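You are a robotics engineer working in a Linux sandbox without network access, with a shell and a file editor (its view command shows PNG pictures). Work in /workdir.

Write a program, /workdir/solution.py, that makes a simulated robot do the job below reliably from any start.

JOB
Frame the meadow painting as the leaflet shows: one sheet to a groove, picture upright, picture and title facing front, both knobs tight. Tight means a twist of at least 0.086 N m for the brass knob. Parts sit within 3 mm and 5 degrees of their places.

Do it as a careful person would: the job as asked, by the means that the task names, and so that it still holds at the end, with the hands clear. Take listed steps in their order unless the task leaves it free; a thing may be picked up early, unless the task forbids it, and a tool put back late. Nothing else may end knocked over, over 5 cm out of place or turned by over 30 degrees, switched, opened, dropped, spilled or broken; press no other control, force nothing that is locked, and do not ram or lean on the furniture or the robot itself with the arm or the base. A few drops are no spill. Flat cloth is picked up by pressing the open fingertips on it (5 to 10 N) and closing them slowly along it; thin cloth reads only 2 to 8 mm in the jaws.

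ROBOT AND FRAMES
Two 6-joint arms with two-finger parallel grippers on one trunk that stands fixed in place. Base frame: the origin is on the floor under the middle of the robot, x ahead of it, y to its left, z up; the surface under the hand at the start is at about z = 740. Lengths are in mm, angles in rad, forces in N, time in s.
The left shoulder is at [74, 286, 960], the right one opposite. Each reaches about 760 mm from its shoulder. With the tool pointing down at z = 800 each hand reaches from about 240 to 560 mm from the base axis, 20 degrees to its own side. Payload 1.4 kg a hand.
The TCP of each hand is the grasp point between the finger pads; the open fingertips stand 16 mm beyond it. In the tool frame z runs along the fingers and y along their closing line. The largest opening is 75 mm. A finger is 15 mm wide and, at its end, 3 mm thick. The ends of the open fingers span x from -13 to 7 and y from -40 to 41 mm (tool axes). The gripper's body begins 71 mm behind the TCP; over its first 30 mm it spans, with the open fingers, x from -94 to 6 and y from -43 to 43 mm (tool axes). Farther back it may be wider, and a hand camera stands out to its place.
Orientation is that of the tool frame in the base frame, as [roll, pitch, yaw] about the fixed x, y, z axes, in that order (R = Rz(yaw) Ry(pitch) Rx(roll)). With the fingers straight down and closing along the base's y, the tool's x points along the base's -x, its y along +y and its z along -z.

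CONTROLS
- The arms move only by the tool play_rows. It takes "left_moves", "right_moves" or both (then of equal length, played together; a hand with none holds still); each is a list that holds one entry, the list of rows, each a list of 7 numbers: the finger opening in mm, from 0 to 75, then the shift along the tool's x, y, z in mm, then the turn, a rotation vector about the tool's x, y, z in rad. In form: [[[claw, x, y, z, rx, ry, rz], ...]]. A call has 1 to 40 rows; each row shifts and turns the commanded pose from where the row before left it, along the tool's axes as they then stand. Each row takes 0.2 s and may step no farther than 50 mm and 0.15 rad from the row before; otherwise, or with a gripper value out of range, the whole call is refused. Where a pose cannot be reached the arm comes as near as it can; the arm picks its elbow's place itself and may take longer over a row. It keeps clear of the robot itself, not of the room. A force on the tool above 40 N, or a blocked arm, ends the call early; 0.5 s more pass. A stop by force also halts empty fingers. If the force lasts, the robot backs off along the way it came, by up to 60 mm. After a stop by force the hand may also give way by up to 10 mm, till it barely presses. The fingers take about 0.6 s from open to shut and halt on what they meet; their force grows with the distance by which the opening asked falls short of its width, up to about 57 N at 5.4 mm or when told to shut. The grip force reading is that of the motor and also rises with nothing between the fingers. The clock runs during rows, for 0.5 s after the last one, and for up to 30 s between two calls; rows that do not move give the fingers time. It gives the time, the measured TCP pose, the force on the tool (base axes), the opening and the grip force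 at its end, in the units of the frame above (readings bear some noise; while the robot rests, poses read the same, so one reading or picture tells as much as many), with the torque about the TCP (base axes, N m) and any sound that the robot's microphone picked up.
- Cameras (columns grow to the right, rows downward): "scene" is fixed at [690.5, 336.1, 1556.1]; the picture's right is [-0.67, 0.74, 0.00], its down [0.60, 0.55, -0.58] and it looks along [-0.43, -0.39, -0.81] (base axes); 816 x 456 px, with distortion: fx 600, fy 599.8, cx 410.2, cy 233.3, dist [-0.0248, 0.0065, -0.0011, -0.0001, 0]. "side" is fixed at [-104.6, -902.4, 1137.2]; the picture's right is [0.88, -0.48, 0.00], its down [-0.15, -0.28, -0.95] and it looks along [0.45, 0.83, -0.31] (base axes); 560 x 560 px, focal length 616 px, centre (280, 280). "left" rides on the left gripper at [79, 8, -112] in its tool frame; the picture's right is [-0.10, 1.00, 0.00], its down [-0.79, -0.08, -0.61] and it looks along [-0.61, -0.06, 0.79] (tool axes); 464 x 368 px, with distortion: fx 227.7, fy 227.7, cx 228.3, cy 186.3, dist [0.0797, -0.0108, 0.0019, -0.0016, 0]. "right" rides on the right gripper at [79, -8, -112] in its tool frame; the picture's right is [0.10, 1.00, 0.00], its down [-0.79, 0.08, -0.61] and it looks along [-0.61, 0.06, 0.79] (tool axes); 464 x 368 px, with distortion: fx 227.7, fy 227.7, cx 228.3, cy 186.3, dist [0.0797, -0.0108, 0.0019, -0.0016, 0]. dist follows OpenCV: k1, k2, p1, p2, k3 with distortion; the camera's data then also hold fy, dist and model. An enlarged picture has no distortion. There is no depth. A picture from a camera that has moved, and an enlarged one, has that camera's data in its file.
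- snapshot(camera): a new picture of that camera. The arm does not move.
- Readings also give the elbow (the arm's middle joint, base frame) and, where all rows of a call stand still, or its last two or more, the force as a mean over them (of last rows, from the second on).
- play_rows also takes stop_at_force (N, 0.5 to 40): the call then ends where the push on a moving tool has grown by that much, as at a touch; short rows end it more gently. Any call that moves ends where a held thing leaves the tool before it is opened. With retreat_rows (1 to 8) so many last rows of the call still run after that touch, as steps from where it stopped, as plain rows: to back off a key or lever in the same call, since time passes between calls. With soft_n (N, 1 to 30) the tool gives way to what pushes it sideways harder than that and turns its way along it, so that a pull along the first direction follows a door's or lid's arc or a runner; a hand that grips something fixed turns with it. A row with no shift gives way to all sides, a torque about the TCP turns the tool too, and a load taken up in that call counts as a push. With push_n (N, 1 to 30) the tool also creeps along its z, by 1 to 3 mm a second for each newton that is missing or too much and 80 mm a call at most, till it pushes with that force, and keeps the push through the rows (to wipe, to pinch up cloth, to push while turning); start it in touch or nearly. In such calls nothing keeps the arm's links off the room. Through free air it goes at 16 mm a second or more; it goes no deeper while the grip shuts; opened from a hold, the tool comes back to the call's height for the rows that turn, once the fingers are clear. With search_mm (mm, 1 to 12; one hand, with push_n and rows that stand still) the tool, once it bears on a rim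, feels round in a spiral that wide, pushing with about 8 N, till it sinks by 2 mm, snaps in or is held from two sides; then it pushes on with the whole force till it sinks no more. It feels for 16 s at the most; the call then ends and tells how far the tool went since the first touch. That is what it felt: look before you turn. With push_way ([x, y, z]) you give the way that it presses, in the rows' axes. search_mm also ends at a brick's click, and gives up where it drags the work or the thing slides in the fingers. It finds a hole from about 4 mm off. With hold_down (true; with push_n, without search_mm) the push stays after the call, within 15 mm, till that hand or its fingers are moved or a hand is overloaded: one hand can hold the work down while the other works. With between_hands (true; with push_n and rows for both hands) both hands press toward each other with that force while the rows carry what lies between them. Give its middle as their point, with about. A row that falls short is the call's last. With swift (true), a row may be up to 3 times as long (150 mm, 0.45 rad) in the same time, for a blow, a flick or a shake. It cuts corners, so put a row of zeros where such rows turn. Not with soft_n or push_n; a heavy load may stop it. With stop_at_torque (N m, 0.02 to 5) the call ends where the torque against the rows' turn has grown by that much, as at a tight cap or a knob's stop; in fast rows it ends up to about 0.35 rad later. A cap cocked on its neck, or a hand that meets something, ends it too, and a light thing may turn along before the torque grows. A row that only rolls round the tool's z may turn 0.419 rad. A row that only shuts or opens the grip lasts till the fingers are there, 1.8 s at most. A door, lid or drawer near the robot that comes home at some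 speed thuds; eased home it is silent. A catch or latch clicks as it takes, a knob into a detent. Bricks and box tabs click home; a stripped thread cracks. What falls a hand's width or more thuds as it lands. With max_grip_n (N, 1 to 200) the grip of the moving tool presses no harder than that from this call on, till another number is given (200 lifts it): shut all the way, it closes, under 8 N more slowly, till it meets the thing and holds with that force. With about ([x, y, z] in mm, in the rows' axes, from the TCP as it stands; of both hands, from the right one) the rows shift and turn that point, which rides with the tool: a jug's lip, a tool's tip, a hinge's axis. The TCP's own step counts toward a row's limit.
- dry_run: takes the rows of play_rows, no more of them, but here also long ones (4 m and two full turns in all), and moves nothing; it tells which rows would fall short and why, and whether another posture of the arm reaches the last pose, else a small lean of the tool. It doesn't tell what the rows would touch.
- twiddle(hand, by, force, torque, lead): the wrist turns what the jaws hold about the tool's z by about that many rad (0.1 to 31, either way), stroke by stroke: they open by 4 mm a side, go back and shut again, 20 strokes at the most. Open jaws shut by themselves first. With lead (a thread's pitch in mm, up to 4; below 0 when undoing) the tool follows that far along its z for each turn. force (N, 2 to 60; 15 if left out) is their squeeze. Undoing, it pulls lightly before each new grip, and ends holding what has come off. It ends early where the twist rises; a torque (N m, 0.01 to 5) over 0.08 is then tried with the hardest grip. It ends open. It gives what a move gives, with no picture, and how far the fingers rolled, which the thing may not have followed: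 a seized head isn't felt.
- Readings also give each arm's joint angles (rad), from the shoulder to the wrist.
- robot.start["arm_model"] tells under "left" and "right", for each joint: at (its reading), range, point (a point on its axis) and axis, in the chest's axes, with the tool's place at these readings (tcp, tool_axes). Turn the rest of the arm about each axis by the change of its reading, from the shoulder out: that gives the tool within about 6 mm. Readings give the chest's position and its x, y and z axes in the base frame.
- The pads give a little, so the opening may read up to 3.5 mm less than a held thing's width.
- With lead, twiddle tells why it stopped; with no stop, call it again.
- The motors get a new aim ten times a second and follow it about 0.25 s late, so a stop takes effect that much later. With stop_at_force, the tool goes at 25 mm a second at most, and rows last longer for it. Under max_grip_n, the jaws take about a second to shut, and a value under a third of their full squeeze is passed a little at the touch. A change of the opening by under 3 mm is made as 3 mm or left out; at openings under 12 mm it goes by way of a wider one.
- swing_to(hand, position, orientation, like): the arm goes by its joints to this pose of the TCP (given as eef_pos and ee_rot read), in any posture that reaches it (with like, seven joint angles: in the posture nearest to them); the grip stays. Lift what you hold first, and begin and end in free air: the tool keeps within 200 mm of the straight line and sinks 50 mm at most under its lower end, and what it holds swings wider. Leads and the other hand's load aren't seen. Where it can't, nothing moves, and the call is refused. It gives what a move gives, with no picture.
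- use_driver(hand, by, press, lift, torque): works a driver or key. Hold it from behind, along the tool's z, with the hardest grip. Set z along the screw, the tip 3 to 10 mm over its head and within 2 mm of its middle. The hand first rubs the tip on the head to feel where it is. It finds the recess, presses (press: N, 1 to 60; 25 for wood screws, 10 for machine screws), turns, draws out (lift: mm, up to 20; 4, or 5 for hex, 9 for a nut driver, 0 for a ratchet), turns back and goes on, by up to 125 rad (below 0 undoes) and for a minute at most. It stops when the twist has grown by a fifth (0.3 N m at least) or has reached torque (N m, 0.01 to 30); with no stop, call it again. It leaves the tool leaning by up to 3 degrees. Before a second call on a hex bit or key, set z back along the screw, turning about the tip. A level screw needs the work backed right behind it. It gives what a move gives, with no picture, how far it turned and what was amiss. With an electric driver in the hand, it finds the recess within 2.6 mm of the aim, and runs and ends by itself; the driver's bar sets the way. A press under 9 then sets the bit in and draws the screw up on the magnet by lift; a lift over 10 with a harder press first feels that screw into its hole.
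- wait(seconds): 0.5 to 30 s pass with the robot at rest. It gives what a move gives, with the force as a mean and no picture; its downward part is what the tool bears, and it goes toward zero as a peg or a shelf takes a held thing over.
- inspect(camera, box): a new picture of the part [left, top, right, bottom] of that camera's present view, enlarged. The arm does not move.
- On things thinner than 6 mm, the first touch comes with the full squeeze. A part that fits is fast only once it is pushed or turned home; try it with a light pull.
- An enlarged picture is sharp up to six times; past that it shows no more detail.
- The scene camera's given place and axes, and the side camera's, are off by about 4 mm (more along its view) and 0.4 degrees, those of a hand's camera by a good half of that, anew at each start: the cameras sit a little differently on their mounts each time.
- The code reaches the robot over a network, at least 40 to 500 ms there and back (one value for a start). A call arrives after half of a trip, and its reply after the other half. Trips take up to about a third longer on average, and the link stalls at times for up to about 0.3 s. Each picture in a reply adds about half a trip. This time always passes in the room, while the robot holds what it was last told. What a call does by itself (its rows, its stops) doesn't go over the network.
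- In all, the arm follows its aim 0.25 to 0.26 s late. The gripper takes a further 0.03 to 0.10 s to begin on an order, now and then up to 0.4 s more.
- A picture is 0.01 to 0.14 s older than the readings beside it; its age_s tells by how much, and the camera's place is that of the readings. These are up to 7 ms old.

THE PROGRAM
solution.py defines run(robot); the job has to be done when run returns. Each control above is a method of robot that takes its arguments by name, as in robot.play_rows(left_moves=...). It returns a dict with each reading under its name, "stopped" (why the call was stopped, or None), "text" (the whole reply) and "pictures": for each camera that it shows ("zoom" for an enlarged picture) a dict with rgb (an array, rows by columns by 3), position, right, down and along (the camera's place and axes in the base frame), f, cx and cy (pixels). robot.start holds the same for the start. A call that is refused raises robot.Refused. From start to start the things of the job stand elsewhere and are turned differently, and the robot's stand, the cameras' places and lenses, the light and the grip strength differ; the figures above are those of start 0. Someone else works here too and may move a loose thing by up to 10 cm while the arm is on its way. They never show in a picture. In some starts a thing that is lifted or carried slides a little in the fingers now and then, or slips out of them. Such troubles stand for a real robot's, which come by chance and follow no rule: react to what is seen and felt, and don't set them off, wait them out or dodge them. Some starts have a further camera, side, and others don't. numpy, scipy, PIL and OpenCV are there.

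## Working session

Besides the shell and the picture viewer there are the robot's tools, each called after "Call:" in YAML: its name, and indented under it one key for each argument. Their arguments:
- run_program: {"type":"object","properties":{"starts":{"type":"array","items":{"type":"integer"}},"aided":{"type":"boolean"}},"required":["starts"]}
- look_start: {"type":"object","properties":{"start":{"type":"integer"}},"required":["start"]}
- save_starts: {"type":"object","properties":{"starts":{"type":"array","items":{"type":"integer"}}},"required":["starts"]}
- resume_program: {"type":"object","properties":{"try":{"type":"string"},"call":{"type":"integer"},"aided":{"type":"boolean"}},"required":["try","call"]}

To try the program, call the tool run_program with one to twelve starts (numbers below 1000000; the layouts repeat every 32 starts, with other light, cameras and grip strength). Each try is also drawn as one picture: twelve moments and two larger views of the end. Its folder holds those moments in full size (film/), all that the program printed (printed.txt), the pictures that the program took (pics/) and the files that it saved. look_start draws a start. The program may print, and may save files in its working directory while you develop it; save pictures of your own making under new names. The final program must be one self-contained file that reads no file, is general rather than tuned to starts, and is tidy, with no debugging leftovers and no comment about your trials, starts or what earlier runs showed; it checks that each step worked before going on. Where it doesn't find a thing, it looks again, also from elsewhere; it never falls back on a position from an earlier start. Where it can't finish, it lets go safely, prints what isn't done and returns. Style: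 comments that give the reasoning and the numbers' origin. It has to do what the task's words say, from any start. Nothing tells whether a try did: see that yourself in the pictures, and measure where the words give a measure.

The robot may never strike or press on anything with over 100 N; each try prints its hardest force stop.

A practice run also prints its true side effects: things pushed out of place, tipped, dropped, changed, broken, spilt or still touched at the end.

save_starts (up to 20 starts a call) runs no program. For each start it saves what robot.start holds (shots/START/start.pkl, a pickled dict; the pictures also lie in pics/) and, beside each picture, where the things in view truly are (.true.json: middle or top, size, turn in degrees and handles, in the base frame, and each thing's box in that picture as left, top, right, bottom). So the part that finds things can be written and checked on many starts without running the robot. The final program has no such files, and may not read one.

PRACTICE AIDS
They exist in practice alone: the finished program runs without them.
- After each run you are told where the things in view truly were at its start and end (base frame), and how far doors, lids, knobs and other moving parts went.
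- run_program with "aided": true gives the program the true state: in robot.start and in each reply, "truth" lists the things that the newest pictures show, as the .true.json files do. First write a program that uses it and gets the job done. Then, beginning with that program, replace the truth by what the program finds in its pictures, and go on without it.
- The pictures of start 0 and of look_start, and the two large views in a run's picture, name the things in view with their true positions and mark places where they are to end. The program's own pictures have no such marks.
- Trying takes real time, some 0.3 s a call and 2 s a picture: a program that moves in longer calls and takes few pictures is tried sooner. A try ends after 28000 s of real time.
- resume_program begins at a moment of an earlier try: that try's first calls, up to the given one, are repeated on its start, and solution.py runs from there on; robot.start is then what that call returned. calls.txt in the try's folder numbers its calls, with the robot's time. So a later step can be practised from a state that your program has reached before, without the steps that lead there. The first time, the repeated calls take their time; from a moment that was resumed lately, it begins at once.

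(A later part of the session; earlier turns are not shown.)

```bash
cd /workdir && wc -l dev/src/*.py && cat dev/src/a_geom.py dev/src/b_shapes.py
```

```text
  198 dev/src/a_geom.py
  123 dev/src/b_shapes.py
  240 dev/src/c_vision.py
  154 dev/src/d_kin.py
  118 dev/src/e_grasps.py
  286 dev/src/f_bench.py
  253 dev/src/g_worker.py
  250 dev/src/i_job.py
 1622 total
import copy
import functools
import itertools

import cv2
import numpy as np
from scipy.optimize import least_squares
from scipy.sparse.csgraph import dijkstra
from scipy.spatial import ConvexHull
from scipy.spatial.distance import cdist
from scipy.spatial.transform import Rotation

DEG = np.pi / 180
X, Y, Z = np.eye(3)


# ---------------------------------------------------------------------------
# Rigid poses: 4 x 4 matrices or stacks of them, lengths in mm
# ---------------------------------------------------------------------------

def rot(vector):
    if np.ndim(vector) > 1:
        return Rotation.from_rotvec(vector).as_matrix()
    return cv2.Rodrigues(np.asarray(vector, float))[0]


def rotvec(matrix):
    return Rotation.from_matrix(matrix[..., :3, :3]).as_rotvec()


def frame(rotation=np.eye(3), position=(0, 0, 0)):
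    pose = np.zeros(np.shape(rotation)[:-2] + (4, 4))
    pose[..., :3, :3], pose[..., :3, 3], pose[..., 3, 3] = rotation, position, 1
    return pose


def shift(x=0.0, y=0.0, z=0.0):
    return frame(position=(x, y, z))


def turn(axis, degrees):
    return frame(rot(np.asarray(axis) * degrees * DEG))


def inv(pose):
    back = np.swapaxes(pose[..., :3, :3], -1, -2)
    return frame(back, -(back @ pose[..., :3, 3:])[..., 0])


def twist(six):
    return frame(rot(six[..., 3:]), six[..., :3])


def untwist(pose):
    return np.concatenate([pose[..., :3, 3], rotvec(pose)], axis=-1)


def carry(pose, points):
    """The points as moved by the pose; by a stack of poses, one set of points for each."""
    offset = pose[:3, 3] if pose.ndim == 2 else pose[..., None, :3, 3]
    return np.asarray(points, float) @ np.swapaxes(pose[..., :3, :3], -1, -2) + offset


def unit(vector):
    return vector / np.linalg.norm(vector, axis=-1, keepdims=True)


def heading(pose):
    """Turn about the vertical in degrees."""
    return np.arctan2(pose[1, 0], pose[0, 0]) / DEG


def lean(pose):
    """Angle between the pose's z and the vertical in degrees."""
    return np.arccos(np.clip(pose[2, 2], -1, 1)) / DEG


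def level(x, y, z, degrees=0.0):
    return shift(x, y, z) @ turn(Z, degrees)


def apart(a, b):
    """Distance (mm) and angle (degrees) between two poses."""
    six = untwist(inv(a) @ b)
    return np.linalg.norm(six[:3]), np.linalg.norm(six[3:]) / DEG


def blend(a, b, part):
    """The pose that lies `part` of the straight way from a to b."""
    return frame(a[:3, :3] @ rot(part * rotvec(inv(a) @ b)), a[:3, 3] + part * (b[:3, 3] - a[:3, 3]))


def spread(mm, degrees):
    """Square root of a pose's covariance, from standard deviations along and about its own axes."""
    return np.diag(np.r_[np.broadcast_to(mm, 3), np.broadcast_to(degrees, 3) * DEG])


class Shape:
    """A body as the cameras see it (edges, round outlines) and as it blocks (convex solids)."""

    def __init__(self):
        self.edges, self.rods, self.balls, self.solids, self.corners = [], [], [], [], np.zeros((0, 3))

    def solid(self, points):
        hull = ConvexHull(points)
        self.solids.append(np.unique(hull.equations.round(6), axis=0))
        self.corners = np.r_[self.corners, np.asarray(points, float)[hull.vertices]]
        return self

    def line(self, *points):
        self.edges += [(a, b) for a, b in zip(points, points[1:])]
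        return self

    def block(self, xs, ys, zs):
        return self.solid(list(itertools.product(xs, ys, zs)))

    def box(self, xs, ys, zs):
        for z in zs:
            self.rim(xs, ys, z)
        for x, y in itertools.product(xs, ys):
            self.line((x, y, zs[0]), (x, y, zs[1]))
        return self.block(xs, ys, zs)

    def rim(self, xs, ys, z):
        (a, b), (c, d) = xs, ys
        return self.line((a, c, z), (b, c, z), (b, d, z), (a, d, z), (a, c, z))

    def profile(self, outline, ys):
        """Edges of an outline in x and z that is drawn out along y."""
        for y in ys:
            self.line(*[(x, y, z) for x, z in outline + outline[:1]])
        for x, z in outline:
            self.line((x, ys[0], z), (x, ys[1], z))
        return self

    def ring(self, x, y, z, radius, sides=16):
        # The chords straddle the circle, so that on average they lie on it.
        reach = radius * 1.5 / (0.5 + np.cos(np.pi / sides))
        angles = np.linspace(0, 2 * np.pi, sides + 1)
        return self.line(*[(x + reach * np.cos(a), y + reach * np.sin(a), z) for a in angles])

    def rod(self, x, y, zs, radius):
        self.rods.append((x, y, zs, radius))
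        angles = np.arange(12) * np.pi / 6
        return self.solid([(x + radius * np.cos(a), y + radius * np.sin(a), z) for a in angles for z in zs])

    def ball(self, middle, radius):
        self.balls.append((np.array(middle, float), radius))
        ways = np.array([w for w in itertools.product((-1, 0, 1), repeat=3) if any(w)], float)
        return self.solid(middle + 0.97 * radius * unit(ways))

    def outline(self, eye):
        """All straight edges, and the outlines that the rods and balls have for an eye at that place."""
        edges = list(self.edges)
        for middle, radius in self.balls:
            across = np.linalg.svd([eye - middle])[2][1:]
            angles = np.linspace(0, 2 * np.pi, 17)
            rim = middle + 1.01 * radius * np.c_[np.cos(angles), np.sin(angles)] @ across
            edges += zip(rim, rim[1:])
        for x, y, zs, radius in self.rods:
            to_eye = eye[:2] - (x, y)
            far = np.linalg.norm(to_eye)
            if far > 1.5 * radius:
                for side in (-1, 1):
                    a = np.arctan2(to_eye[1], to_eye[0]) + side * np.arccos(radius / far)
                    edges.append([(x + radius * np.cos(a), y + radius * np.sin(a), z) for z in zs])
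        return np.array(edges, float).reshape(-1, 2, 3)

    def hides(self, points, eye, grow=-0.15):
        """Which of the points lie behind this body for the eye (all in the body's frame)."""
        hidden = np.zeros(len(points), bool)
        for planes in self.solids:
            outside = points @ planes[:, :3].T + planes[:, 3] - grow
            rate = (eye - points) @ planes[:, :3].T
            cut = -outside / np.where(np.abs(rate) < 1e-9, 1e-9, rate)
            enter = np.where(rate <= -1e-9, cut, 0).max(axis=1)
            leave = np.where(rate > -1e-9, cut, 1).min(axis=1)
            hidden |= (leave > np.maximum(enter, 0)) & (enter < 1)
        return hidden

    def gap(self, points):
        """Distance of each point from this body (a lower bound; below 0 inside)."""
        beyond = points - np.clip(points, self.corners.min(axis=0), self.corners.max(axis=0))
        gap = np.sqrt(np.einsum("...k,...k->...", beyond, beyond))
        near = gap < 60
        faces = np.min([(p[:, :3] @ points[near].T + p[:, 3:]).max(axis=0) for p in self.solids], axis=0)
        gap[near] = np.where(gap[near] > 0, np.maximum(gap[near], faces), faces)
        return gap

    def beads(self, spacing=12):
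        """Points on the corners and along the edges."""
        runs = [np.linspace(a, b, int(np.linalg.norm(np.subtract(a, b)) / spacing) + 2) for a, b in self.edges]
        points = np.concatenate([self.corners] + runs)
        return points[np.unique(np.round(points / 5), axis=0, return_index=True)[1]]


def span(middle, size):
    return middle - size / 2, middle + size / 2


# ---------------------------------------------------------------------------
# The kit, measured in enlarged pictures. All bodies have x toward the back of
# the frame, y to its left and z up.
# ---------------------------------------------------------------------------

TABLE_Z = 740.0
FOOT_Z, BOARD_Z, RACK_Z = 762.0, 761.0, 749.0  # top faces, which hold the origins of these three
FRAME_X = 14.0  # plane of the frame on the foot
POST_Y = 64.0
POST_HEIGHT, STUD_HEIGHT = 157.0, 28.0
RAIL_LENGTH = 100.6
RAIL_FLOOR = 14.0  # the sheets stand on the floor of the bottom rail's channel
GROOVE_PITCH, GROOVE_WIDTH = 6.2, 3.1
SHEET_WIDTH, SHEET_HEIGHT = 112.0, 148.0
TOP_HEIGHT = 20.0
SHEETS = ["backing board", "meadow painting", "window mount", "clear pane"]  # from the rear groove to the front one
POSTS, KNOBS = ["first upright", "second upright"], ["first knob", "second knob"]


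def foot_shape():
    shape = Shape().box(span(0, 96), span(0, 190), (-20, 0))
    for side in (-1, 1):
        shape.rim(span(FRAME_X, 22.8), span(side * POST_Y, 12.8), 0)
    return shape.rim(span(FRAME_X, 10.8), span(0, 60.8), 0).rim(span(-29, 8.8), span(0, 40.8), 0)


def board_shape():
    shape = Shape().box(span(0, 190), span(0, 260), (-20.7, 0))
    return shape.rim(span(0, 8.8), span(85, 40.8), 0).rim(span(45, 10.8), span(-65, 60.8), 0)


def rack_shape():
    shape = Shape().box(span(0, 160), span(0, 280), (-8, 0))
    for x, y, side in itertools.product((-50, 52), (-70, 70), (-1, 1)):
        shape.box(span(x + side * 5.5, 8), span(y, 80), (0, 22))
    return shape


def post_shape():
    """Origin on the shoulder above the tenon; the grooves face +y."""
    shape, top = Shape(), POST_HEIGHT
    shape.block((-16, 16), (-7, 7), (0, top)).box((-11, 11), (-6, 6), (-14.5, 0))
    shape.rod(0, 0, (top, top + STUD_HEIGHT - 1), 2.4).rim((-16, 16), (-7, 7), top)
    shape.line((-16, 13, 0), (-16, -7, 0), (16, -7, 0), (16, 13, 0))
    walls = [-16] + [k * GROOVE_PITCH + s * GROOVE_WIDTH / 2 for k in (-1.5, -0.5, 0.5, 1.5) for s in (-1, 1)] + [16]
    for a, b in zip(walls[::2], walls[1::2]):
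        # The last 4 mm of each rib are bevelled as a lead-in for the sheets.
        shape.block((a, b), (7, 13), (0, top - 2)).line((a, 13, top - 4), (a, 13, 0), (b, 13, 0), (b, 13, top - 4))
    return shape.line((-16, -7, 0), (-16, -7, top)).line((16, -7, 0), (16, -7, top))


def rail_shape():
    """Origin on the shoulder above the tenon."""
    ys = span(0, RAIL_LENGTH)
    half = [(16, 0), (16, 20), (11.7, 20), (11.7, RAIL_FLOOR)]
    shape = Shape().profile(half + [(-x, z) for x, z in half[::-1]], ys).box((-5, 5), (-30, 30), (-8.5, 0))
    return shape.block((-16, 16), ys, (0, RAIL_FLOOR)).block((-16, -11.7), ys, (0, 20)).block((11.7, 16), ys, (0, 20))


def top_shape():
    """Origin under the middle; the channel for the sheets opens downward."""
    ys = span(0, 142)
    half = [(11.7, 6), (11.7, 0), (16, 0), (16, TOP_HEIGHT)]
    shape = Shape().profile(half + [(-x, z) for x, z in half[::-1]], ys).block((-16, 16), ys, (6, TOP_HEIGHT))
    shape.block((-16, -11.7), ys, (0, 6.5)).block((11.7, 16), ys, (0, 6.5))
    return shape.ring(0, -POST_Y, TOP_HEIGHT, 3.15, 8).ring(0, POST_Y, TOP_HEIGHT, 3.15, 8)


def title_shape():
    """Origin on the shoulder above the tenon; the plate is on the sloping face."""
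    section, ys = [(-8, 0), (8, 0), (8, 14.3), (-0.9, 14.3)], span(0, 68)
    shape = Shape().profile(section, ys).solid([(x, y, z) for x, z in section for y in ys])
    return shape.box((-4, 4), (-20, 20), (-8.5, 0))


def knob_shape():
    """Origin under the middle: a knurled collar with a ball on it."""
    return Shape().rod(0, 0, (1.5, 10), 8.9).ring(0, 0, 10, 8.9).ball((0, 0, 15.3), 6.3)


def sheet_shape():
    """Origin under the middle of the lower edge."""
    return Shape().box((-1, 1), span(0, SHEET_WIDTH), (0, SHEET_HEIGHT))


def leaflet_shape():
    """Origin under the lower edge of its sheet, which leans back by 30 degrees."""
    shape = Shape().line((0, -210, 0), (0, 210, 0), (153, 210, 265), (153, -210, 265), (0, -210, 0))
    return shape.solid([(x, y, z) for x, z in ((0, 0), (153, 265), (193, 0)) for y in (-210, 210)])


# The slab that the arms stand on, the mast behind them, and the table.
SURROUNDINGS = (Shape().block((-80, 166), span(0, 870), (795, 864)).block((-100, 30), span(0, 120), (860, 1800))
                .block((0, 2000), span(0, 3000), (TABLE_Z - 300, TABLE_Z)))

SHAPES = {"leaflet": leaflet_shape(), "foot": foot_shape(), "board": board_shape(), "rack": rack_shape(),
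          "bottom rail": rail_shape(), "top rail": top_shape(), "title block": title_shape(),
          **dict.fromkeys(POSTS, post_shape()), **dict.fromkeys(KNOBS, knob_shape()),
          **dict.fromkeys(SHEETS, sheet_shape())}

# Where the board and the rack keep their parts.
STORED = {POSTS[0]: ("board", shift(62, 85)), POSTS[1]: ("board", shift(62, 15)),
          KNOBS[0]: ("board", shift(-62, 105)), KNOBS[1]: ("board", shift(-62, 60)),
          "top rail": ("board", shift(-58, -45)),
          **{name: ("rack", shift(x, y)) for name, (x, y) in zip(SHEETS, [(52, -70), (52, 70), (-50, -70), (-50, 70)])}}


# A finger is a wedge with a straight edge at x = 6. Its sections: z, the x of the slanting edge, thickness.
FINGER = np.array([(16, -6, 3), (-8, -26, 6), (-26, -44, 10), (-42, -66, 16), (-56, -95, 21), (-71, -95, 21)], float)


@functools.lru_cache(maxsize=None)
def hand_shape(opening):
    """The hand without its camera, in the tool's frame; measured in side views."""
    shape = Shape()
    for side in (-1, 1):
        for pair in zip(FINGER, FINGER[1:]):
            shape.solid([(x, side * (opening / 2 + y), z) for z, far, thick in pair
                         for x, y in ((6, 0), (6, thick), (far, 0), (far, min(thick, 3 + thick / 3)))])
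    shape.block((-95, 6), (-42, 42), (-93, -64)).block((-96, -73), (-14, 14), (-110, -93))
    return shape.rod(-44, 0, (-198, -93), 30)
```

```bash
cd /workdir && cat dev/src/c_vision.py
```

```text
# ---------------------------------------------------------------------------
# Seeing: the edges of the shapes are fitted to the edges in the pictures
# ---------------------------------------------------------------------------

def camera_pose(data):
    axes = np.c_[data["right"], data["down"], data["along"]]
    return frame(Rotation.from_matrix(axes).as_matrix(), data["position"])


class Picture:
    """One picture, freed of distortion, with its edges sorted by direction."""

    BINS = 12

    def __init__(self, data):
        rgb = np.ascontiguousarray(data["rgb"])
        # OpenCV counts from the middle of the first pixel, the cameras from its corner.
        self.f, self.middle = data["f"], np.array([data["cx"], data["cy"]]) - 0.5
        if "dist" in data:
            def matrix(fy):
                return np.array([[self.f, 0, self.middle[0]], [0, fy, self.middle[1]], [0, 0, 1]])
            maps = cv2.initUndistortRectifyMap(matrix(data["fy"]), np.asarray(data["dist"], float), None,
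                                               matrix(self.f), rgb.shape[1::-1], cv2.CV_32FC1)
            rgb = cv2.remap(rgb, *maps, cv2.INTER_CUBIC, borderMode=cv2.BORDER_REPLICATE)
        self.rgb, self.size, self.pose = rgb, np.array(rgb.shape[1::-1]), camera_pose(data)
        # The root of the brightness gives edges in the shade the same weight as those in the light.
        self.tone = cv2.GaussianBlur(np.sqrt(rgb.astype(np.float32) * 255), (0, 0), 0.8)
        self._distances = None

    def pixels(self, points):
        return self.middle + self.f * points[..., :2] / np.maximum(points[..., 2:], 1.0)

    def rays(self, pixels):
        flat = (np.asarray(pixels, float) - self.middle) / self.f
        return np.concatenate([flat, np.ones_like(flat[..., :1])], axis=-1)

    def shows(self, pixels, border=3):
        return np.all((pixels >= border) & (pixels <= self.size - 1 - border), axis=-1)

    def sample(self, image, pixels):
        pixels = pixels.astype(np.float32)
        return cv2.remap(image, pixels[..., 0], pixels[..., 1], cv2.INTER_LINEAR, borderMode=cv2.BORDER_REPLICATE)

    def distances(self):
        """For each direction of the normal, every pixel's distance from the next such edge."""
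        if self._distances is None:
            smooth = cv2.GaussianBlur(self.tone, (0, 0), 0.7)
            gx, gy = (cv2.Sobel(smooth, cv2.CV_32F, *d) for d in ((1, 0), (0, 1)))
            xx, yy, xy = (gx * gx).sum(2), (gy * gy).sum(2), (gx * gy).sum(2)
            angle = 0.5 * np.arctan2(2 * xy, xx - yy)
            strength = np.sqrt(xx + yy) / 8
            floor = max(EDGE_FLOOR, 2.5 * float(np.median(strength)))
            dx, dy = ((strength * f(angle) * 50).astype(np.int16) for f in (np.cos, np.sin))
            found = cv2.Canny(dx, dy, floor * 50, floor * 100, L2gradient=True) > 0
            maps = []
            for k in range(self.BINS):
                alike = np.cos(2 * (angle - k * np.pi / self.BINS)) > np.cos(2 * 16 * DEG)
                far = cv2.distanceTransform((~(found & alike)).astype(np.uint8), cv2.DIST_L2, 3)
                maps.append(np.pad(np.minimum(far, 255), 1, constant_values=255))
            self._distances = np.array(maps, np.float32)
        return self._distances


EDGE_FLOOR = 1.6  # tone per pixel; the wood's grain stays under it
EDGE_TRUST = 0.5  # weight of an edge point; neighbours share their errors, so it counts as 1.4 pixels of noise


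def place(poses, chain):
    """A chain is a list of poses and names of poses, each given in the frame of the one before."""
    pose = np.eye(4)
    for link in chain:
        pose = pose @ (poses[link] if isinstance(link, str) else link)
    return pose


class View:
    """A picture, the chain of its camera, the bodies to fit (name: shape, chain) and those that only hide."""

    def __init__(self, picture, camera, bodies, screens=()):
        self.picture, self.camera, self.bodies, self.screens = picture, camera, bodies, list(screens)

    def trace(self, poses, spacing):
        """Pick points on all edges that this view should show."""
        picture, camera = self.picture, place(poses, self.camera)
        blockers = [(shape, inv(place(poses, chain)) @ camera, grow)
                    for group, grow in ((self.bodies.values(), -0.15), (self.screens, 0.6)) for shape, chain in group]
        self.points, names, normals = {}, [], []
        for name, (shape, chain) in self.bodies.items():
            to_camera = inv(camera) @ place(poses, chain)
            edges = shape.outline(inv(to_camera)[:3, 3])
            ends = carry(to_camera, edges)
            ahead = ends[..., 2].min(axis=1) > 15
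            edges, depths, way = edges[ahead], ends[ahead, :, 2:], np.diff(picture.pixels(ends[ahead]), axis=1)[:, 0]
            length = np.linalg.norm(way, axis=1)
            counts = np.where(length < 1.5, 0, np.clip(np.round(length / spacing), 1, 400)).astype(int)
            index = np.repeat(np.arange(len(edges)), counts)
            part = np.concatenate([(np.arange(n) + 0.5) / max(n, 1) for n in counts] + [[]])[:, None]
            # Spaced evenly in the picture, not along the edge.
            part = part * depths[index, 0] / (part * depths[index, 0] + (1 - part) * depths[index, 1])
            points = edges[index, 0] * (1 - part) + edges[index, 1] * part
            inside = picture.shows(picture.pixels(carry(to_camera, points)))
            points, index = points[inside], index[inside]
            seen, clear = carry(to_camera, points), np.ones(len(points), bool)
            for blocker, to_body, grow in blockers:
                clear[clear] = ~blocker.hides(carry(to_body, seen[clear]), to_body[:3, 3], grow)
            self.points[name] = points[clear]
            names += [name] * int(clear.sum())
            normals.append(unit(way[index[clear]])[:, ::-1] * (1, -1))
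        self.names, self.normals = np.array(names), np.concatenate(normals)

    def project(self, poses):
        to_camera = inv(place(poses, self.camera))
        return self.picture.pixels(np.concatenate(
            [carry(to_camera @ place(poses, chain), self.points[name]) for name, (_, chain) in self.bodies.items()]))

    def match(self, pixels, reach):
        """Offset along the normal from each point to the most fitting edge, and that edge's weight."""
        if not len(pixels):
            return np.zeros(0), np.zeros(0)
        steps = np.arange(-2 * reach - 2, 2 * reach + 2.1, 0.5)
        across = pixels[:, None] + steps[:, None] * self.normals[:, None]
        along = self.normals[:, None, ::-1] * (1, -1)
        tone = np.mean([self.picture.sample(self.picture.tone, across + t * along) for t in (-2, -1, 0, 1, 2)], axis=0)
        slope = np.linalg.norm(tone[:, 2:] - tone[:, :-2], axis=2)
        before, at, after = slope[:, :-2], slope[:, 1:-1], slope[:, 2:]
        steps = steps[2:-2]
        worth = at ** 2 / (at ** 2 + (2 * EDGE_FLOOR) ** 2)
        score = np.where((at >= before) & (at > after), worth * at ** 0.25, 0) * np.exp(-0.5 * (steps / reach) ** 2)
        row, best = np.arange(len(pixels)), score.argmax(axis=1)
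        bend = np.minimum(before - 2 * at + after, -1e-6)[row, best]
        offset = steps[best] + 0.5 * np.clip(0.5 * (before - after)[row, best] / bend, -1, 1)
        return offset, np.where(score[row, best] > 0, worth[row, best], 0)


class Fit:
    """Finds the free poses at which the views' bodies lie on the pictures' edges.

    `free` gives for each such pose the square root of its covariance, so that
    the unknowns z count in standard deviations and |z|^2 is their prior.
    """

    def __init__(self, poses, free, views):
        self.prior, self.views = poses, views
        self.free = {name: root[:, np.abs(root).any(axis=0)] for name, root in free.items()}
        ends = np.cumsum([0] + [root.shape[1] for root in self.free.values()])
        self.slots = {name: slice(a, b) for name, a, b in zip(self.free, ends, ends[1:])}
        self.z = np.zeros(ends[-1])
        self.covariance = np.eye(ends[-1])
        self.support, self.count = {}, {}

    def poses(self, z=None):
        z = self.z if z is None else z
        return {**self.prior, **{name: self.prior[name] @ twist(root @ z[self.slots[name]])
                                 for name, root in self.free.items()}}

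    def __getitem__(self, name):
        return self.poses()[name]

    def linearise(self, views, spacing):
        """For each view, the pixels of its edge points and their derivatives by z."""
        poses = self.poses()
        nudged = [self.poses(self.z + 1e-3 * step) for step in np.eye(len(self.z))]
        found = []
        for view in views:
            view.trace(poses, spacing)
            pixels = view.project(poses)
            found.append((pixels, np.stack([(view.project(p) - pixels) / 1e-3 for p in nudged], axis=2)))
        return found

    def search(self, view, samples=3000):
        """Anneal a swarm of guesses, from the doubt that is left down to about two pixels in this view."""
        random, ((pixels, rates),) = np.random.default_rng(0), self.linearise([view], 5)
        if len(pixels) < 6:
            return
        # A small body gets as many votes as a large one.
        _, body, counts = np.unique(view.names, return_inverse=True, return_counts=True)
        pick = random.random(len(pixels)) < 260 / len(counts) / counts[body]
        root, normals = np.linalg.cholesky(self.covariance), view.normals[pick]
        pixels, rates = pixels[pick], rates[pick] @ root
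        bins = np.round(np.arctan2(normals[:, 1], normals[:, 0]) / np.pi * Picture.BINS).astype(int) % Picture.BINS
        _, sizes, modes = np.linalg.svd(rates.reshape(-1, len(self.z)) / np.sqrt(len(rates)), full_matrices=False)

        def scores(swarm, width):
            u, v = (np.clip(pixels[:, k] + 1.5 + swarm @ rates[:, k].T, 0, view.picture.size[k] + 1).astype(int) for k in (0, 1))
            far = view.picture.distances()[bins, v, u]
            # A point that has left the picture speaks neither for nor against the guess.
            return np.where(far == 255, 0.2, 1 / (1 + (far / width) ** 2)).mean(axis=1) - 0.004 * (swarm ** 2).sum(axis=1)

        swarm = 1.2 * random.standard_normal((3 * samples, len(self.z))) * (np.arange(3 * samples) > 0)[:, None]
        width = max(2.0, sizes[0] / 7)
        for left in range(int(np.log(width / 1.5) / np.log(1.45)) + 2, -1, -1):
            ranked = swarm[np.argsort(-scores(swarm, width))]
            # Guesses that are nearly alike count once, so that rival solutions stay alive.
            cells = np.round(ranked[:samples // 2] @ modes.T * sizes / (2 * width))
            best = ranked[np.sort(np.unique(cells, axis=0, return_index=True)[1])[:8 + 8 * left]]
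            stride = np.minimum(0.6, width / np.maximum(sizes, 1e-6))
            noise = random.standard_normal((samples, len(sizes))) * stride * random.uniform(0.2, 1.2, (samples, 1))
            swarm = np.r_[best, best[random.integers(len(best), size=samples)] + noise @ modes]
            width = max(1.5, width / 1.45)
        self.z = self.z + root @ best[0]

    def refine(self, views, reaches=(3, 2, 1.5, 1.2)):
        """Robust Gauss-Newton steps on the distances from the points to the nearest edges."""
        for reach in reaches:
            found = self.linearise(views, 6)
            rate = np.concatenate([np.einsum("nk,nkd->nd", v.normals, r) for v, (_, r) in zip(views, found)])
            offset, worth = np.concatenate([v.match(p, reach) for v, (p, _) in zip(views, found)], axis=1)
            step = np.zeros(len(self.z))
            for _ in range(6):
                weight = EDGE_TRUST * worth / (1 + ((offset - rate @ step) / (0.5 * reach)) ** 2) ** 2
                information = np.eye(len(step)) + rate.T @ (rate * weight[:, None])
                step = np.linalg.solve(information, rate.T @ (weight * offset) - self.z)
            self.z = self.z + step
        self.covariance = np.linalg.inv(information)
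        names = np.concatenate([view.names for view in views])
        met = (np.abs(offset - rate @ step) < 1.0) & (worth > 0.3)
        self.count = {name: int(met[names == name].sum()) for view in views for name in view.bodies}
        self.support = {name: count / max(1, (names == name).sum()) for name, count in self.count.items()}
        return self

    def solve(self):
        """Take in the views one after the other, and keep the order that does best."""
        trials = []
        for views in itertools.permutations(self.views):
            trials.append(copy.copy(self))
            for k, view in enumerate(views):
                trials[-1].search(view)
                trials[-1].refine(views[:k + 1])
        return max(trials, key=Fit.score)

    def score(self):
        """Each body earns up to 60 for the share of its edges that were found."""
        return sum(share * min(self.count[name], 60) for name, share in self.support.items()) - 0.1 * self.z @ self.z

    def root(self, name):
        """Square root of the covariance that is left for a free pose."""
        slot = self.slots[name]
        return self.free[name] @ np.linalg.cholesky(self.covariance[slot, slot])
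```

```bash
cd /workdir && cat dev/src/d_kin.py dev/src/e_grasps.py
```

```text
# ---------------------------------------------------------------------------
# The arms: where the readings put a hand, and where it truly is
# ---------------------------------------------------------------------------

HANDS = ["left", "right"]
JOINTS = [0, 1, 3, 4, 5, 6]  # the readings list seven joints; the third is a dummy
LEVERS = np.array([450, 450, 350, 220, 180, 120])  # mm that the hand sweeps for a radian of each joint
MASSES = np.array([0, 1.3, 1.0, 0.45, 0.4, 0.8])  # kg of each link; only the pattern of the sag rests on them

# What parts the true hand from its readings, as typical value and spread. The rows: the joints' zero (rad), their
# sag (rad per N m), their play (rad), the place of the arm's base, and the place of the camera on the hand.
FLAWS = np.array([np.array([0, 0, 0, 2, 0, 0]) * DEG, np.array([0, 0.04, 0.04, 0.3, 0.5, 0]) * DEG,
                  np.array([0, 0, 0, 0.18, 0.15, 0.1]) * DEG, [10, 0, 0, 0, -0.9 * DEG, 0], np.zeros(6)])
FLAW_SPREAD = np.array([np.array([1, 1, 1, 2, 1.7, 2.5]) * DEG, np.array([0, 0.03, 0.05, 0.12, 0.4, 0]) * DEG,
                        np.array([0, 0, 0, 0.05, 0.1, 0.1]) * DEG, np.diag(spread((8, 4, 3), (0.3, 0.5, 0.1))),
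                        np.diag(spread(2, 0.25))])


def wrap(angle):
    return (angle + np.pi) % (2 * np.pi) - np.pi


@functools.lru_cache(maxsize=None)
def hand_balls(opening):
    """Balls (x, y, z, radius) that fill the hand; the radii hold a margin that grows away from the fingertips."""
    balls = []
    for z in (14.5, 10, 5, 0, -6, -13, -21, -30, -40, -51, -63):
        far, thick = (np.interp(-z, -FINGER[:, 0], FINGER[:, k]) for k in (1, 2))
        half = thick / 2
        for x in np.linspace(6 - half, far + half, int((6 - far) / (thick + 5)) + 2):
            balls += [(x, side * (opening / 2 + half), z, half + 0.8 + (14.5 - z) / 25) for side in (-1, 1)]
    balls += [(x, y, -78.5, 21) for x in (-82, -57, -32, -7) for y in (-29, -10, 10, 29)] + [(-84, 0, -100, 21)]
    balls += [(-44, 0, z, 36) for z in (-110, -140, -170)] + [(x, 0, -122, 17) for x in (0, 22, 44, 66)]
    return np.array(balls + [(88, y, -125, 25) for y in (-10, 10)])


class Arm:
    """A turret, three joints in one upright plane, and a yaw and a roll joint whose axes meet."""

    def __init__(self, start, hand):
        model = start["arm_model"][hand]
        chest = frame(np.array(start["chest axes"]).T, start["chest position"])
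        self.hand = hand
        self.at, self.range = np.array(model["at"])[JOINTS], np.array(model["range"])[JOINTS]
        self.points = carry(chest, np.array(model["point"])[JOINTS])
        self.axes = unit(np.array(model["axis"])[JOINTS] @ chest[:3, :3].T)
        self.tool = chest @ frame(Rotation.from_matrix(np.array(model["tool_axes"]).T).as_matrix(), model["tcp"])
        self.outward = np.cross(self.axes[1], Z)
        self.wrist = self.points[5] + self.axes[5] * ((self.points[4] - self.points[5]) @ self.axes[5])
        self.screws = frame(np.cross(np.eye(3), self.axes[:, None]), np.cross(self.points, self.axes))
        self.screws[:, 3, 3] = 0
        self.weights = np.r_[(self.points[:4] + self.points[1:5]) / 2, carry(self.tool, [(-44, 0, -166), (-30, 0, -90)])]
        # Balls that fill the links: number of the link, middle, radius.
        yaw_motor = self.points[4] + 15 * unit(self.points[4] - self.wrist)
        self.limbs = ([(k, self.points[k] + part * (self.points[k + 1] - self.points[k]), 55)
                       for k in (1, 2) for part in (0, 0.25, 0.5, 0.75)] + [(2, self.points[3], 48), (3, yaw_motor, 48)])
        self.flaws = FLAWS
        self.slack = np.eye(4)  # what the last picture showed of the true pose beyond the flaws
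        self.aim = self.reading(start)  # the commanded pose, from which the rows count
        self.joints = self.goal = self.inverse(self.aim)[0]  # as read and as last asked for
        self.trim = np.zeros(3)  # added to the command, against the joints' softness and friction
        data = start["pictures"][hand]
        self.eye = inv(self.aim) @ camera_pose(data)
        self.lens = data["f"], np.array([data["cx"], data["cy"]]), np.array(data["rgb"].shape[1::-1])
        self.claw = self.opening = min(75, round(start[hand + "_gripper_width"]))  # as commanded and as read

    def reading(self, reply):
        return frame(Rotation.from_euler("xyz", reply[self.hand + "_ee_rot"]).as_matrix(), reply[self.hand + "_eef_pos"])

    def links(self, joints):
        """How each link has moved from the model's own posture."""
        angle = (joints - self.at)[..., None, None]
        links = np.eye(4) + np.sin(angle) * self.screws + (1 - np.cos(angle)) * (self.screws @ self.screws)
        for k in range(1, 6):
            links[..., k, :, :] = links[..., k - 1, :, :] @ links[..., k, :, :]
        return links

    def forward(self, joints):
        """The tool's pose as it would be read."""
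        return self.links(joints)[..., 5, :, :] @ self.tool

    def inverse(self, poses):
        """Joint angles (elbow up) for a stack of poses as read; NaN where a pose is out of reach."""
        moved = np.reshape(poses, (-1, 4, 4)) @ inv(self.tool)
        base, normal, yaw, roll = self.points[0], self.axes[1], self.axes[4], self.axes[5]
        wrist = moved[:, :3, :3] @ self.wrist + moved[:, :3, 3] - base
        swing = np.arctan2(wrist @ normal, wrist @ self.outward)
        back = rot(-swing[:, None] * Z)
        rest = back @ moved[:, :3, :3]

        def flat(vector):  # in the arm's plane, a joint's turn is a product of complex numbers
            return vector @ Z + 1j * (vector @ self.outward)

        straight = np.cross(yaw, normal) * np.sign(np.cross(yaw, normal) @ roll)
        aside = np.cross(yaw, straight)
        lean_out = np.arcsin(np.clip(rest @ roll @ aside, -1, 1)) - np.arcsin(roll @ aside)
        pitch = np.angle(flat(rest @ roll) / flat(straight))
        upper, lower, palm = (flat(b - a) for a, b in zip(self.points[1:4], [*self.points[2:4], self.wrist]))
        reach = flat(np.einsum("nij,nj->ni", back, wrist)) - flat(self.points[1] - base) - palm * np.exp(1j * pitch)
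        cosine = (np.abs(reach) ** 2 - abs(upper) ** 2 - abs(lower) ** 2) / (2 * abs(upper) * abs(lower))
        elbow = np.arccos(np.where(np.abs(cosine) < 1, cosine, np.nan)) - np.angle(lower / upper)
        shoulder = wrap(np.angle(reach) - np.angle(upper + lower * np.exp(1j * np.nan_to_num(elbow))))
        rest = rotvec(rot(-lean_out[:, None] * yaw) @ rot(-pitch[:, None] * normal) @ rest)
        turns = np.c_[swing * np.sign(self.axes[0, 2]), shoulder, elbow, pitch - shoulder - elbow, lean_out,
                      rest @ roll]
        middle = self.range.mean(axis=1)
        return middle + wrap(self.at + turns - middle)

    def room(self, joints):
        """How far (rad) the joints are from their nearest end; below 0 if past it or out of reach."""
        # A straight elbow and a wrist yawed all the way are singular, so these ends count as nearer.
        low, high = self.range[:, 0] + (0, 0, 0.45, 0, 0.15, 0), self.range[:, 1] - (0, 0, 0, 0, 0.15, 0)
        return np.nan_to_num(np.minimum(joints - low, high - joints).min(axis=-1), nan=-1.0)

    def bend(self, joints, flaws):
        """By how much the true joints differ from their readings."""
        links = self.links(joints)
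        points, weights = (np.einsum("...kij,kj->...ki", links[..., :3, :3], p) + links[..., :3, 3]
                           for p in (self.points, self.weights))
        axes = np.einsum("...kij,kj->...ki", links[..., :3, :3], self.axes)
        beyond = np.triu(np.ones((6, 6))) * MASSES
        moments = (beyond @ weights - beyond.sum(axis=1)[:, None] * points) / 1000
        torque = (np.cross(moments, -9.81 * Z) * axes).sum(axis=-1)
        return flaws[0] + flaws[1] * torque + flaws[2] * np.tanh(torque / 0.15)

    def stand(self, flaws):
        base = shift(*self.points[0])
        return base @ twist(flaws[3]) @ inv(base)

    def model(self, joints, flaws):
        """The tool's true pose, if the arm has these flaws."""
        return self.stand(flaws) @ self.forward(joints + self.bend(joints, flaws))

    def pose(self, joints=None):
        return self.slack @ self.model(self.joints if joints is None else joints, self.flaws)

    def camera(self):
        """The camera's true pose in the tool's frame."""
        return self.eye @ twist(self.flaws[4])

    def solve(self, poses):
        """The joint readings at which the tool truly has these poses."""
        bent = self.inverse(inv(self.slack @ self.stand(self.flaws)) @ poses)
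        joints = bent - self.bend(bent, self.flaws)
        return bent - self.bend(joints, self.flaws)

    def balls(self, joints, tool_balls):
        """Middles, for each posture, and radii of the balls on the links and on the tool."""
        links = self.stand(self.flaws) @ self.links(joints + self.bend(joints, self.flaws))
        limbs = np.stack([links[:, k, :3, :3] @ middle + links[:, k, :3, 3] for k, middle, _ in self.limbs], axis=1)
        middles = np.concatenate([limbs, carry(self.slack @ links[:, 5] @ self.tool, tool_balls[:, :3])], axis=1)
        return middles, np.r_[[radius for _, _, radius in self.limbs], tool_balls[:, 3]]


# ---------------------------------------------------------------------------
# How each part may be held, and where it belongs
# ---------------------------------------------------------------------------

class Grasps:
    """Poses of the tool in a part's frame, with the width between the pads and a cost for being awkward."""

    def __init__(self, tools=(), widths=(), costs=(), fits=()):
        self.tools, self.widths = np.reshape(tools, (-1, 4, 4)), np.reshape(widths, -1)
        self.costs, self.fits = np.reshape(costs, -1), np.reshape(fits, -1).astype(bool)

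    def __getitem__(self, pick):
        return Grasps(self.tools[pick], self.widths[pick], self.costs[pick], self.fits[pick])

    def add(self, spots, closing, width, tilts, toward=-Z, cost=0.0, fits=True):
        """The fingertips reach as far as the spots. Flat pads let the tool tilt only about their closing line.

        `fits` tells whether the part can be put in its place from such a hold, or only be carried.
        """
        for spot, sign, tilt in itertools.product(np.array(spots, float), (1, -1), tilts):
            along = rot(closing * tilt * DEG) @ toward
            axes = np.c_[np.cross(sign * closing, along), sign * closing, along]
            pad, tips = axes @ (-2, 0, 9), np.array([(-6, 0, 16), (6, 0, 16)]) @ axes.T
            tool = frame(axes, spot - pad + toward * (pad @ toward - (tips @ toward).max()))
            self.tools, self.widths = np.r_[self.tools, [tool]], np.r_[self.widths, width]
            self.costs = np.r_[self.costs, cost + abs(tilt) / 60 + np.linalg.norm(spot[:2]) / 100]
            self.fits = np.r_[self.fits, fits]
        return self


TILTS = range(-60, 61, 10)
SHEET_HOLD = 14.0  # so deep the fingers reach over a sheet's upper edge


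def post_grasps():
    grasps = Grasps()
    for closing, width, across in ((X, 32, Y), (Y, 20, X)):
        grasps.add([(0, 3, POST_HEIGHT - 26)], closing, width, TILTS, cost=0.3 * closing[1])
        for side, z in itertools.product((-1, 1), (50, 90, 130)):
            grasps.add([(0, 3, z) + 9 * side * across], closing, width, range(-45, 46, 15), side * across, cost=1.0)
    return grasps


def rail_grasps():
    grasps = Grasps().add([(0, y, 7) for y in (-25, 0, 25)], X, 32, range(-40, 41, 10))
    for side in (-1, 1):
        # For a rail on its side: from that side, at an end, where the tenon is not in the way.
        grasps.add([(3 * side, y, 10) for y in (-43, 43)], Z, 20, range(-45, 46, 15), -side * X, fits=False)
    return grasps


def title_grasps():
    # By its ends; tilted away from the plate's side, the hand would stand in the frame.
    grasps = Grasps().add([(0, 0, 2.5)], Y, 68, range(-70, -34, 5))
    grasps.add([(1, 0, 1)], Y, 68, range(-30, 41, 15), fits=False)
    for side in (-1, 1):
        grasps.add([(-5 * side, 0, 6.5)], Y, 68, range(-30, 31, 15), -side * X, fits=False)
    return grasps


def knob_grasps():
    grasps = Grasps()
    for angle in range(0, 180, 20):
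        grasps.add([(0, 0, 2)], rot(Z * angle * DEG) @ X, 18, range(-40, 41, 10))
    return grasps


GRASPS = {
    # One finger goes into a mortise, the other round the foot's end.
    "foot": Grasps().add([(FRAME_X, side * 82.7, -9) for side in (-1, 1)], Y, 24.6, range(-40, 41, 10)),
    "bottom rail": rail_grasps(), "title block": title_grasps(),
    "top rail": Grasps().add([(0, y, 4) for y in (-45, -22, 0, 22, 45)], X, 32, TILTS),
    **dict.fromkeys(POSTS, post_grasps()), **dict.fromkeys(KNOBS, knob_grasps()),
    **dict.fromkeys(SHEETS, Grasps().add([(0, y, SHEET_HEIGHT - SHEET_HOLD) for y in (-42, -22, 0, 22, 42)], X, 2,
                                         range(-80, 81, 10)))}

SMALL = KNOBS + ["title block"]  # too small for two hands
BOARD_SPOTS = [(-62, 80, 0), (-50, 20, 0), (0, 30, 0), (-20, -40, 0)]  # on the board, clear of its slots

FLIP = turn(Z, 180)
TOP_Z = POST_HEIGHT + TOP_HEIGHT
# Each part's place in the foot's frame. The first upright and the first knob go to the right.
SEATS = {POSTS[0]: shift(FRAME_X, -POST_Y), POSTS[1]: shift(FRAME_X, POST_Y) @ FLIP, "bottom rail": shift(FRAME_X),
         **{name: shift(FRAME_X + (1.5 - k) * GROOVE_PITCH, 0, RAIL_FLOOR) for k, name in enumerate(SHEETS)},
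         "top rail": shift(FRAME_X, 0, POST_HEIGHT),
         KNOBS[0]: shift(FRAME_X, -POST_Y, TOP_Z), KNOBS[1]: shift(FRAME_X, POST_Y, TOP_Z), "title block": shift(-29)}
# How far a part slides into its seat: the length of the tenon, the groove or the stud.
DEPTHS = {**dict.fromkeys(POSTS, 16.0), **dict.fromkeys(SHEETS, POST_HEIGHT - RAIL_FLOOR), "bottom rail": 10.0,
          "top rail": STUD_HEIGHT, **dict.fromkeys(KNOBS, STUD_HEIGHT - TOP_HEIGHT), "title block": 10.0}

# The hand does not fit between the uprights, so it leans to the front with the bottom rail, which rolls over
# its front edge into the slot when it is let go.
RAIL_ROLL = 38.0


def ways(name):
    """Each way into a part's seat, as poses in the foot's frame: from where it waits to where the hand lets go."""
    seat = SEATS[name]
    above = shift(z=DEPTHS[name] + 12) @ seat
    if name in SHEETS:
        # The studs leave a sheet only 5 mm a side, so it waits in front of them. The fingers are thicker than the
        # gap to the next sheet, so they let go early, and the groove guides the sheet the rest of the way.
        return [np.array([shift(-30) @ above, above, shift(z=80) @ seat, shift(z=SHEET_HOLD + 2.5) @ seat])]
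    found = np.array([above, blend(above, seat, 0.5), seat])
    if name == "bottom rail":
        rolled = seat @ shift(-17.2, 0, 0.5) @ turn(Y, -RAIL_ROLL) @ shift(16)
        found = np.array([shift(-42, 0, 45) @ rolled, shift(z=45) @ rolled, rolled])
    return [found, found @ FLIP] if name.endswith("rail") else [found]


def open_width(name, width):
    """The opening on the way to and from a part: 3 mm a side in the foot's mortise, else up to 7.

    A sheet may lean either way in the rack, by 5 mm at its top.
    """
    return np.minimum(width + (7 if name == "foot" else 30 if name in SHEETS else 14), 75)
```

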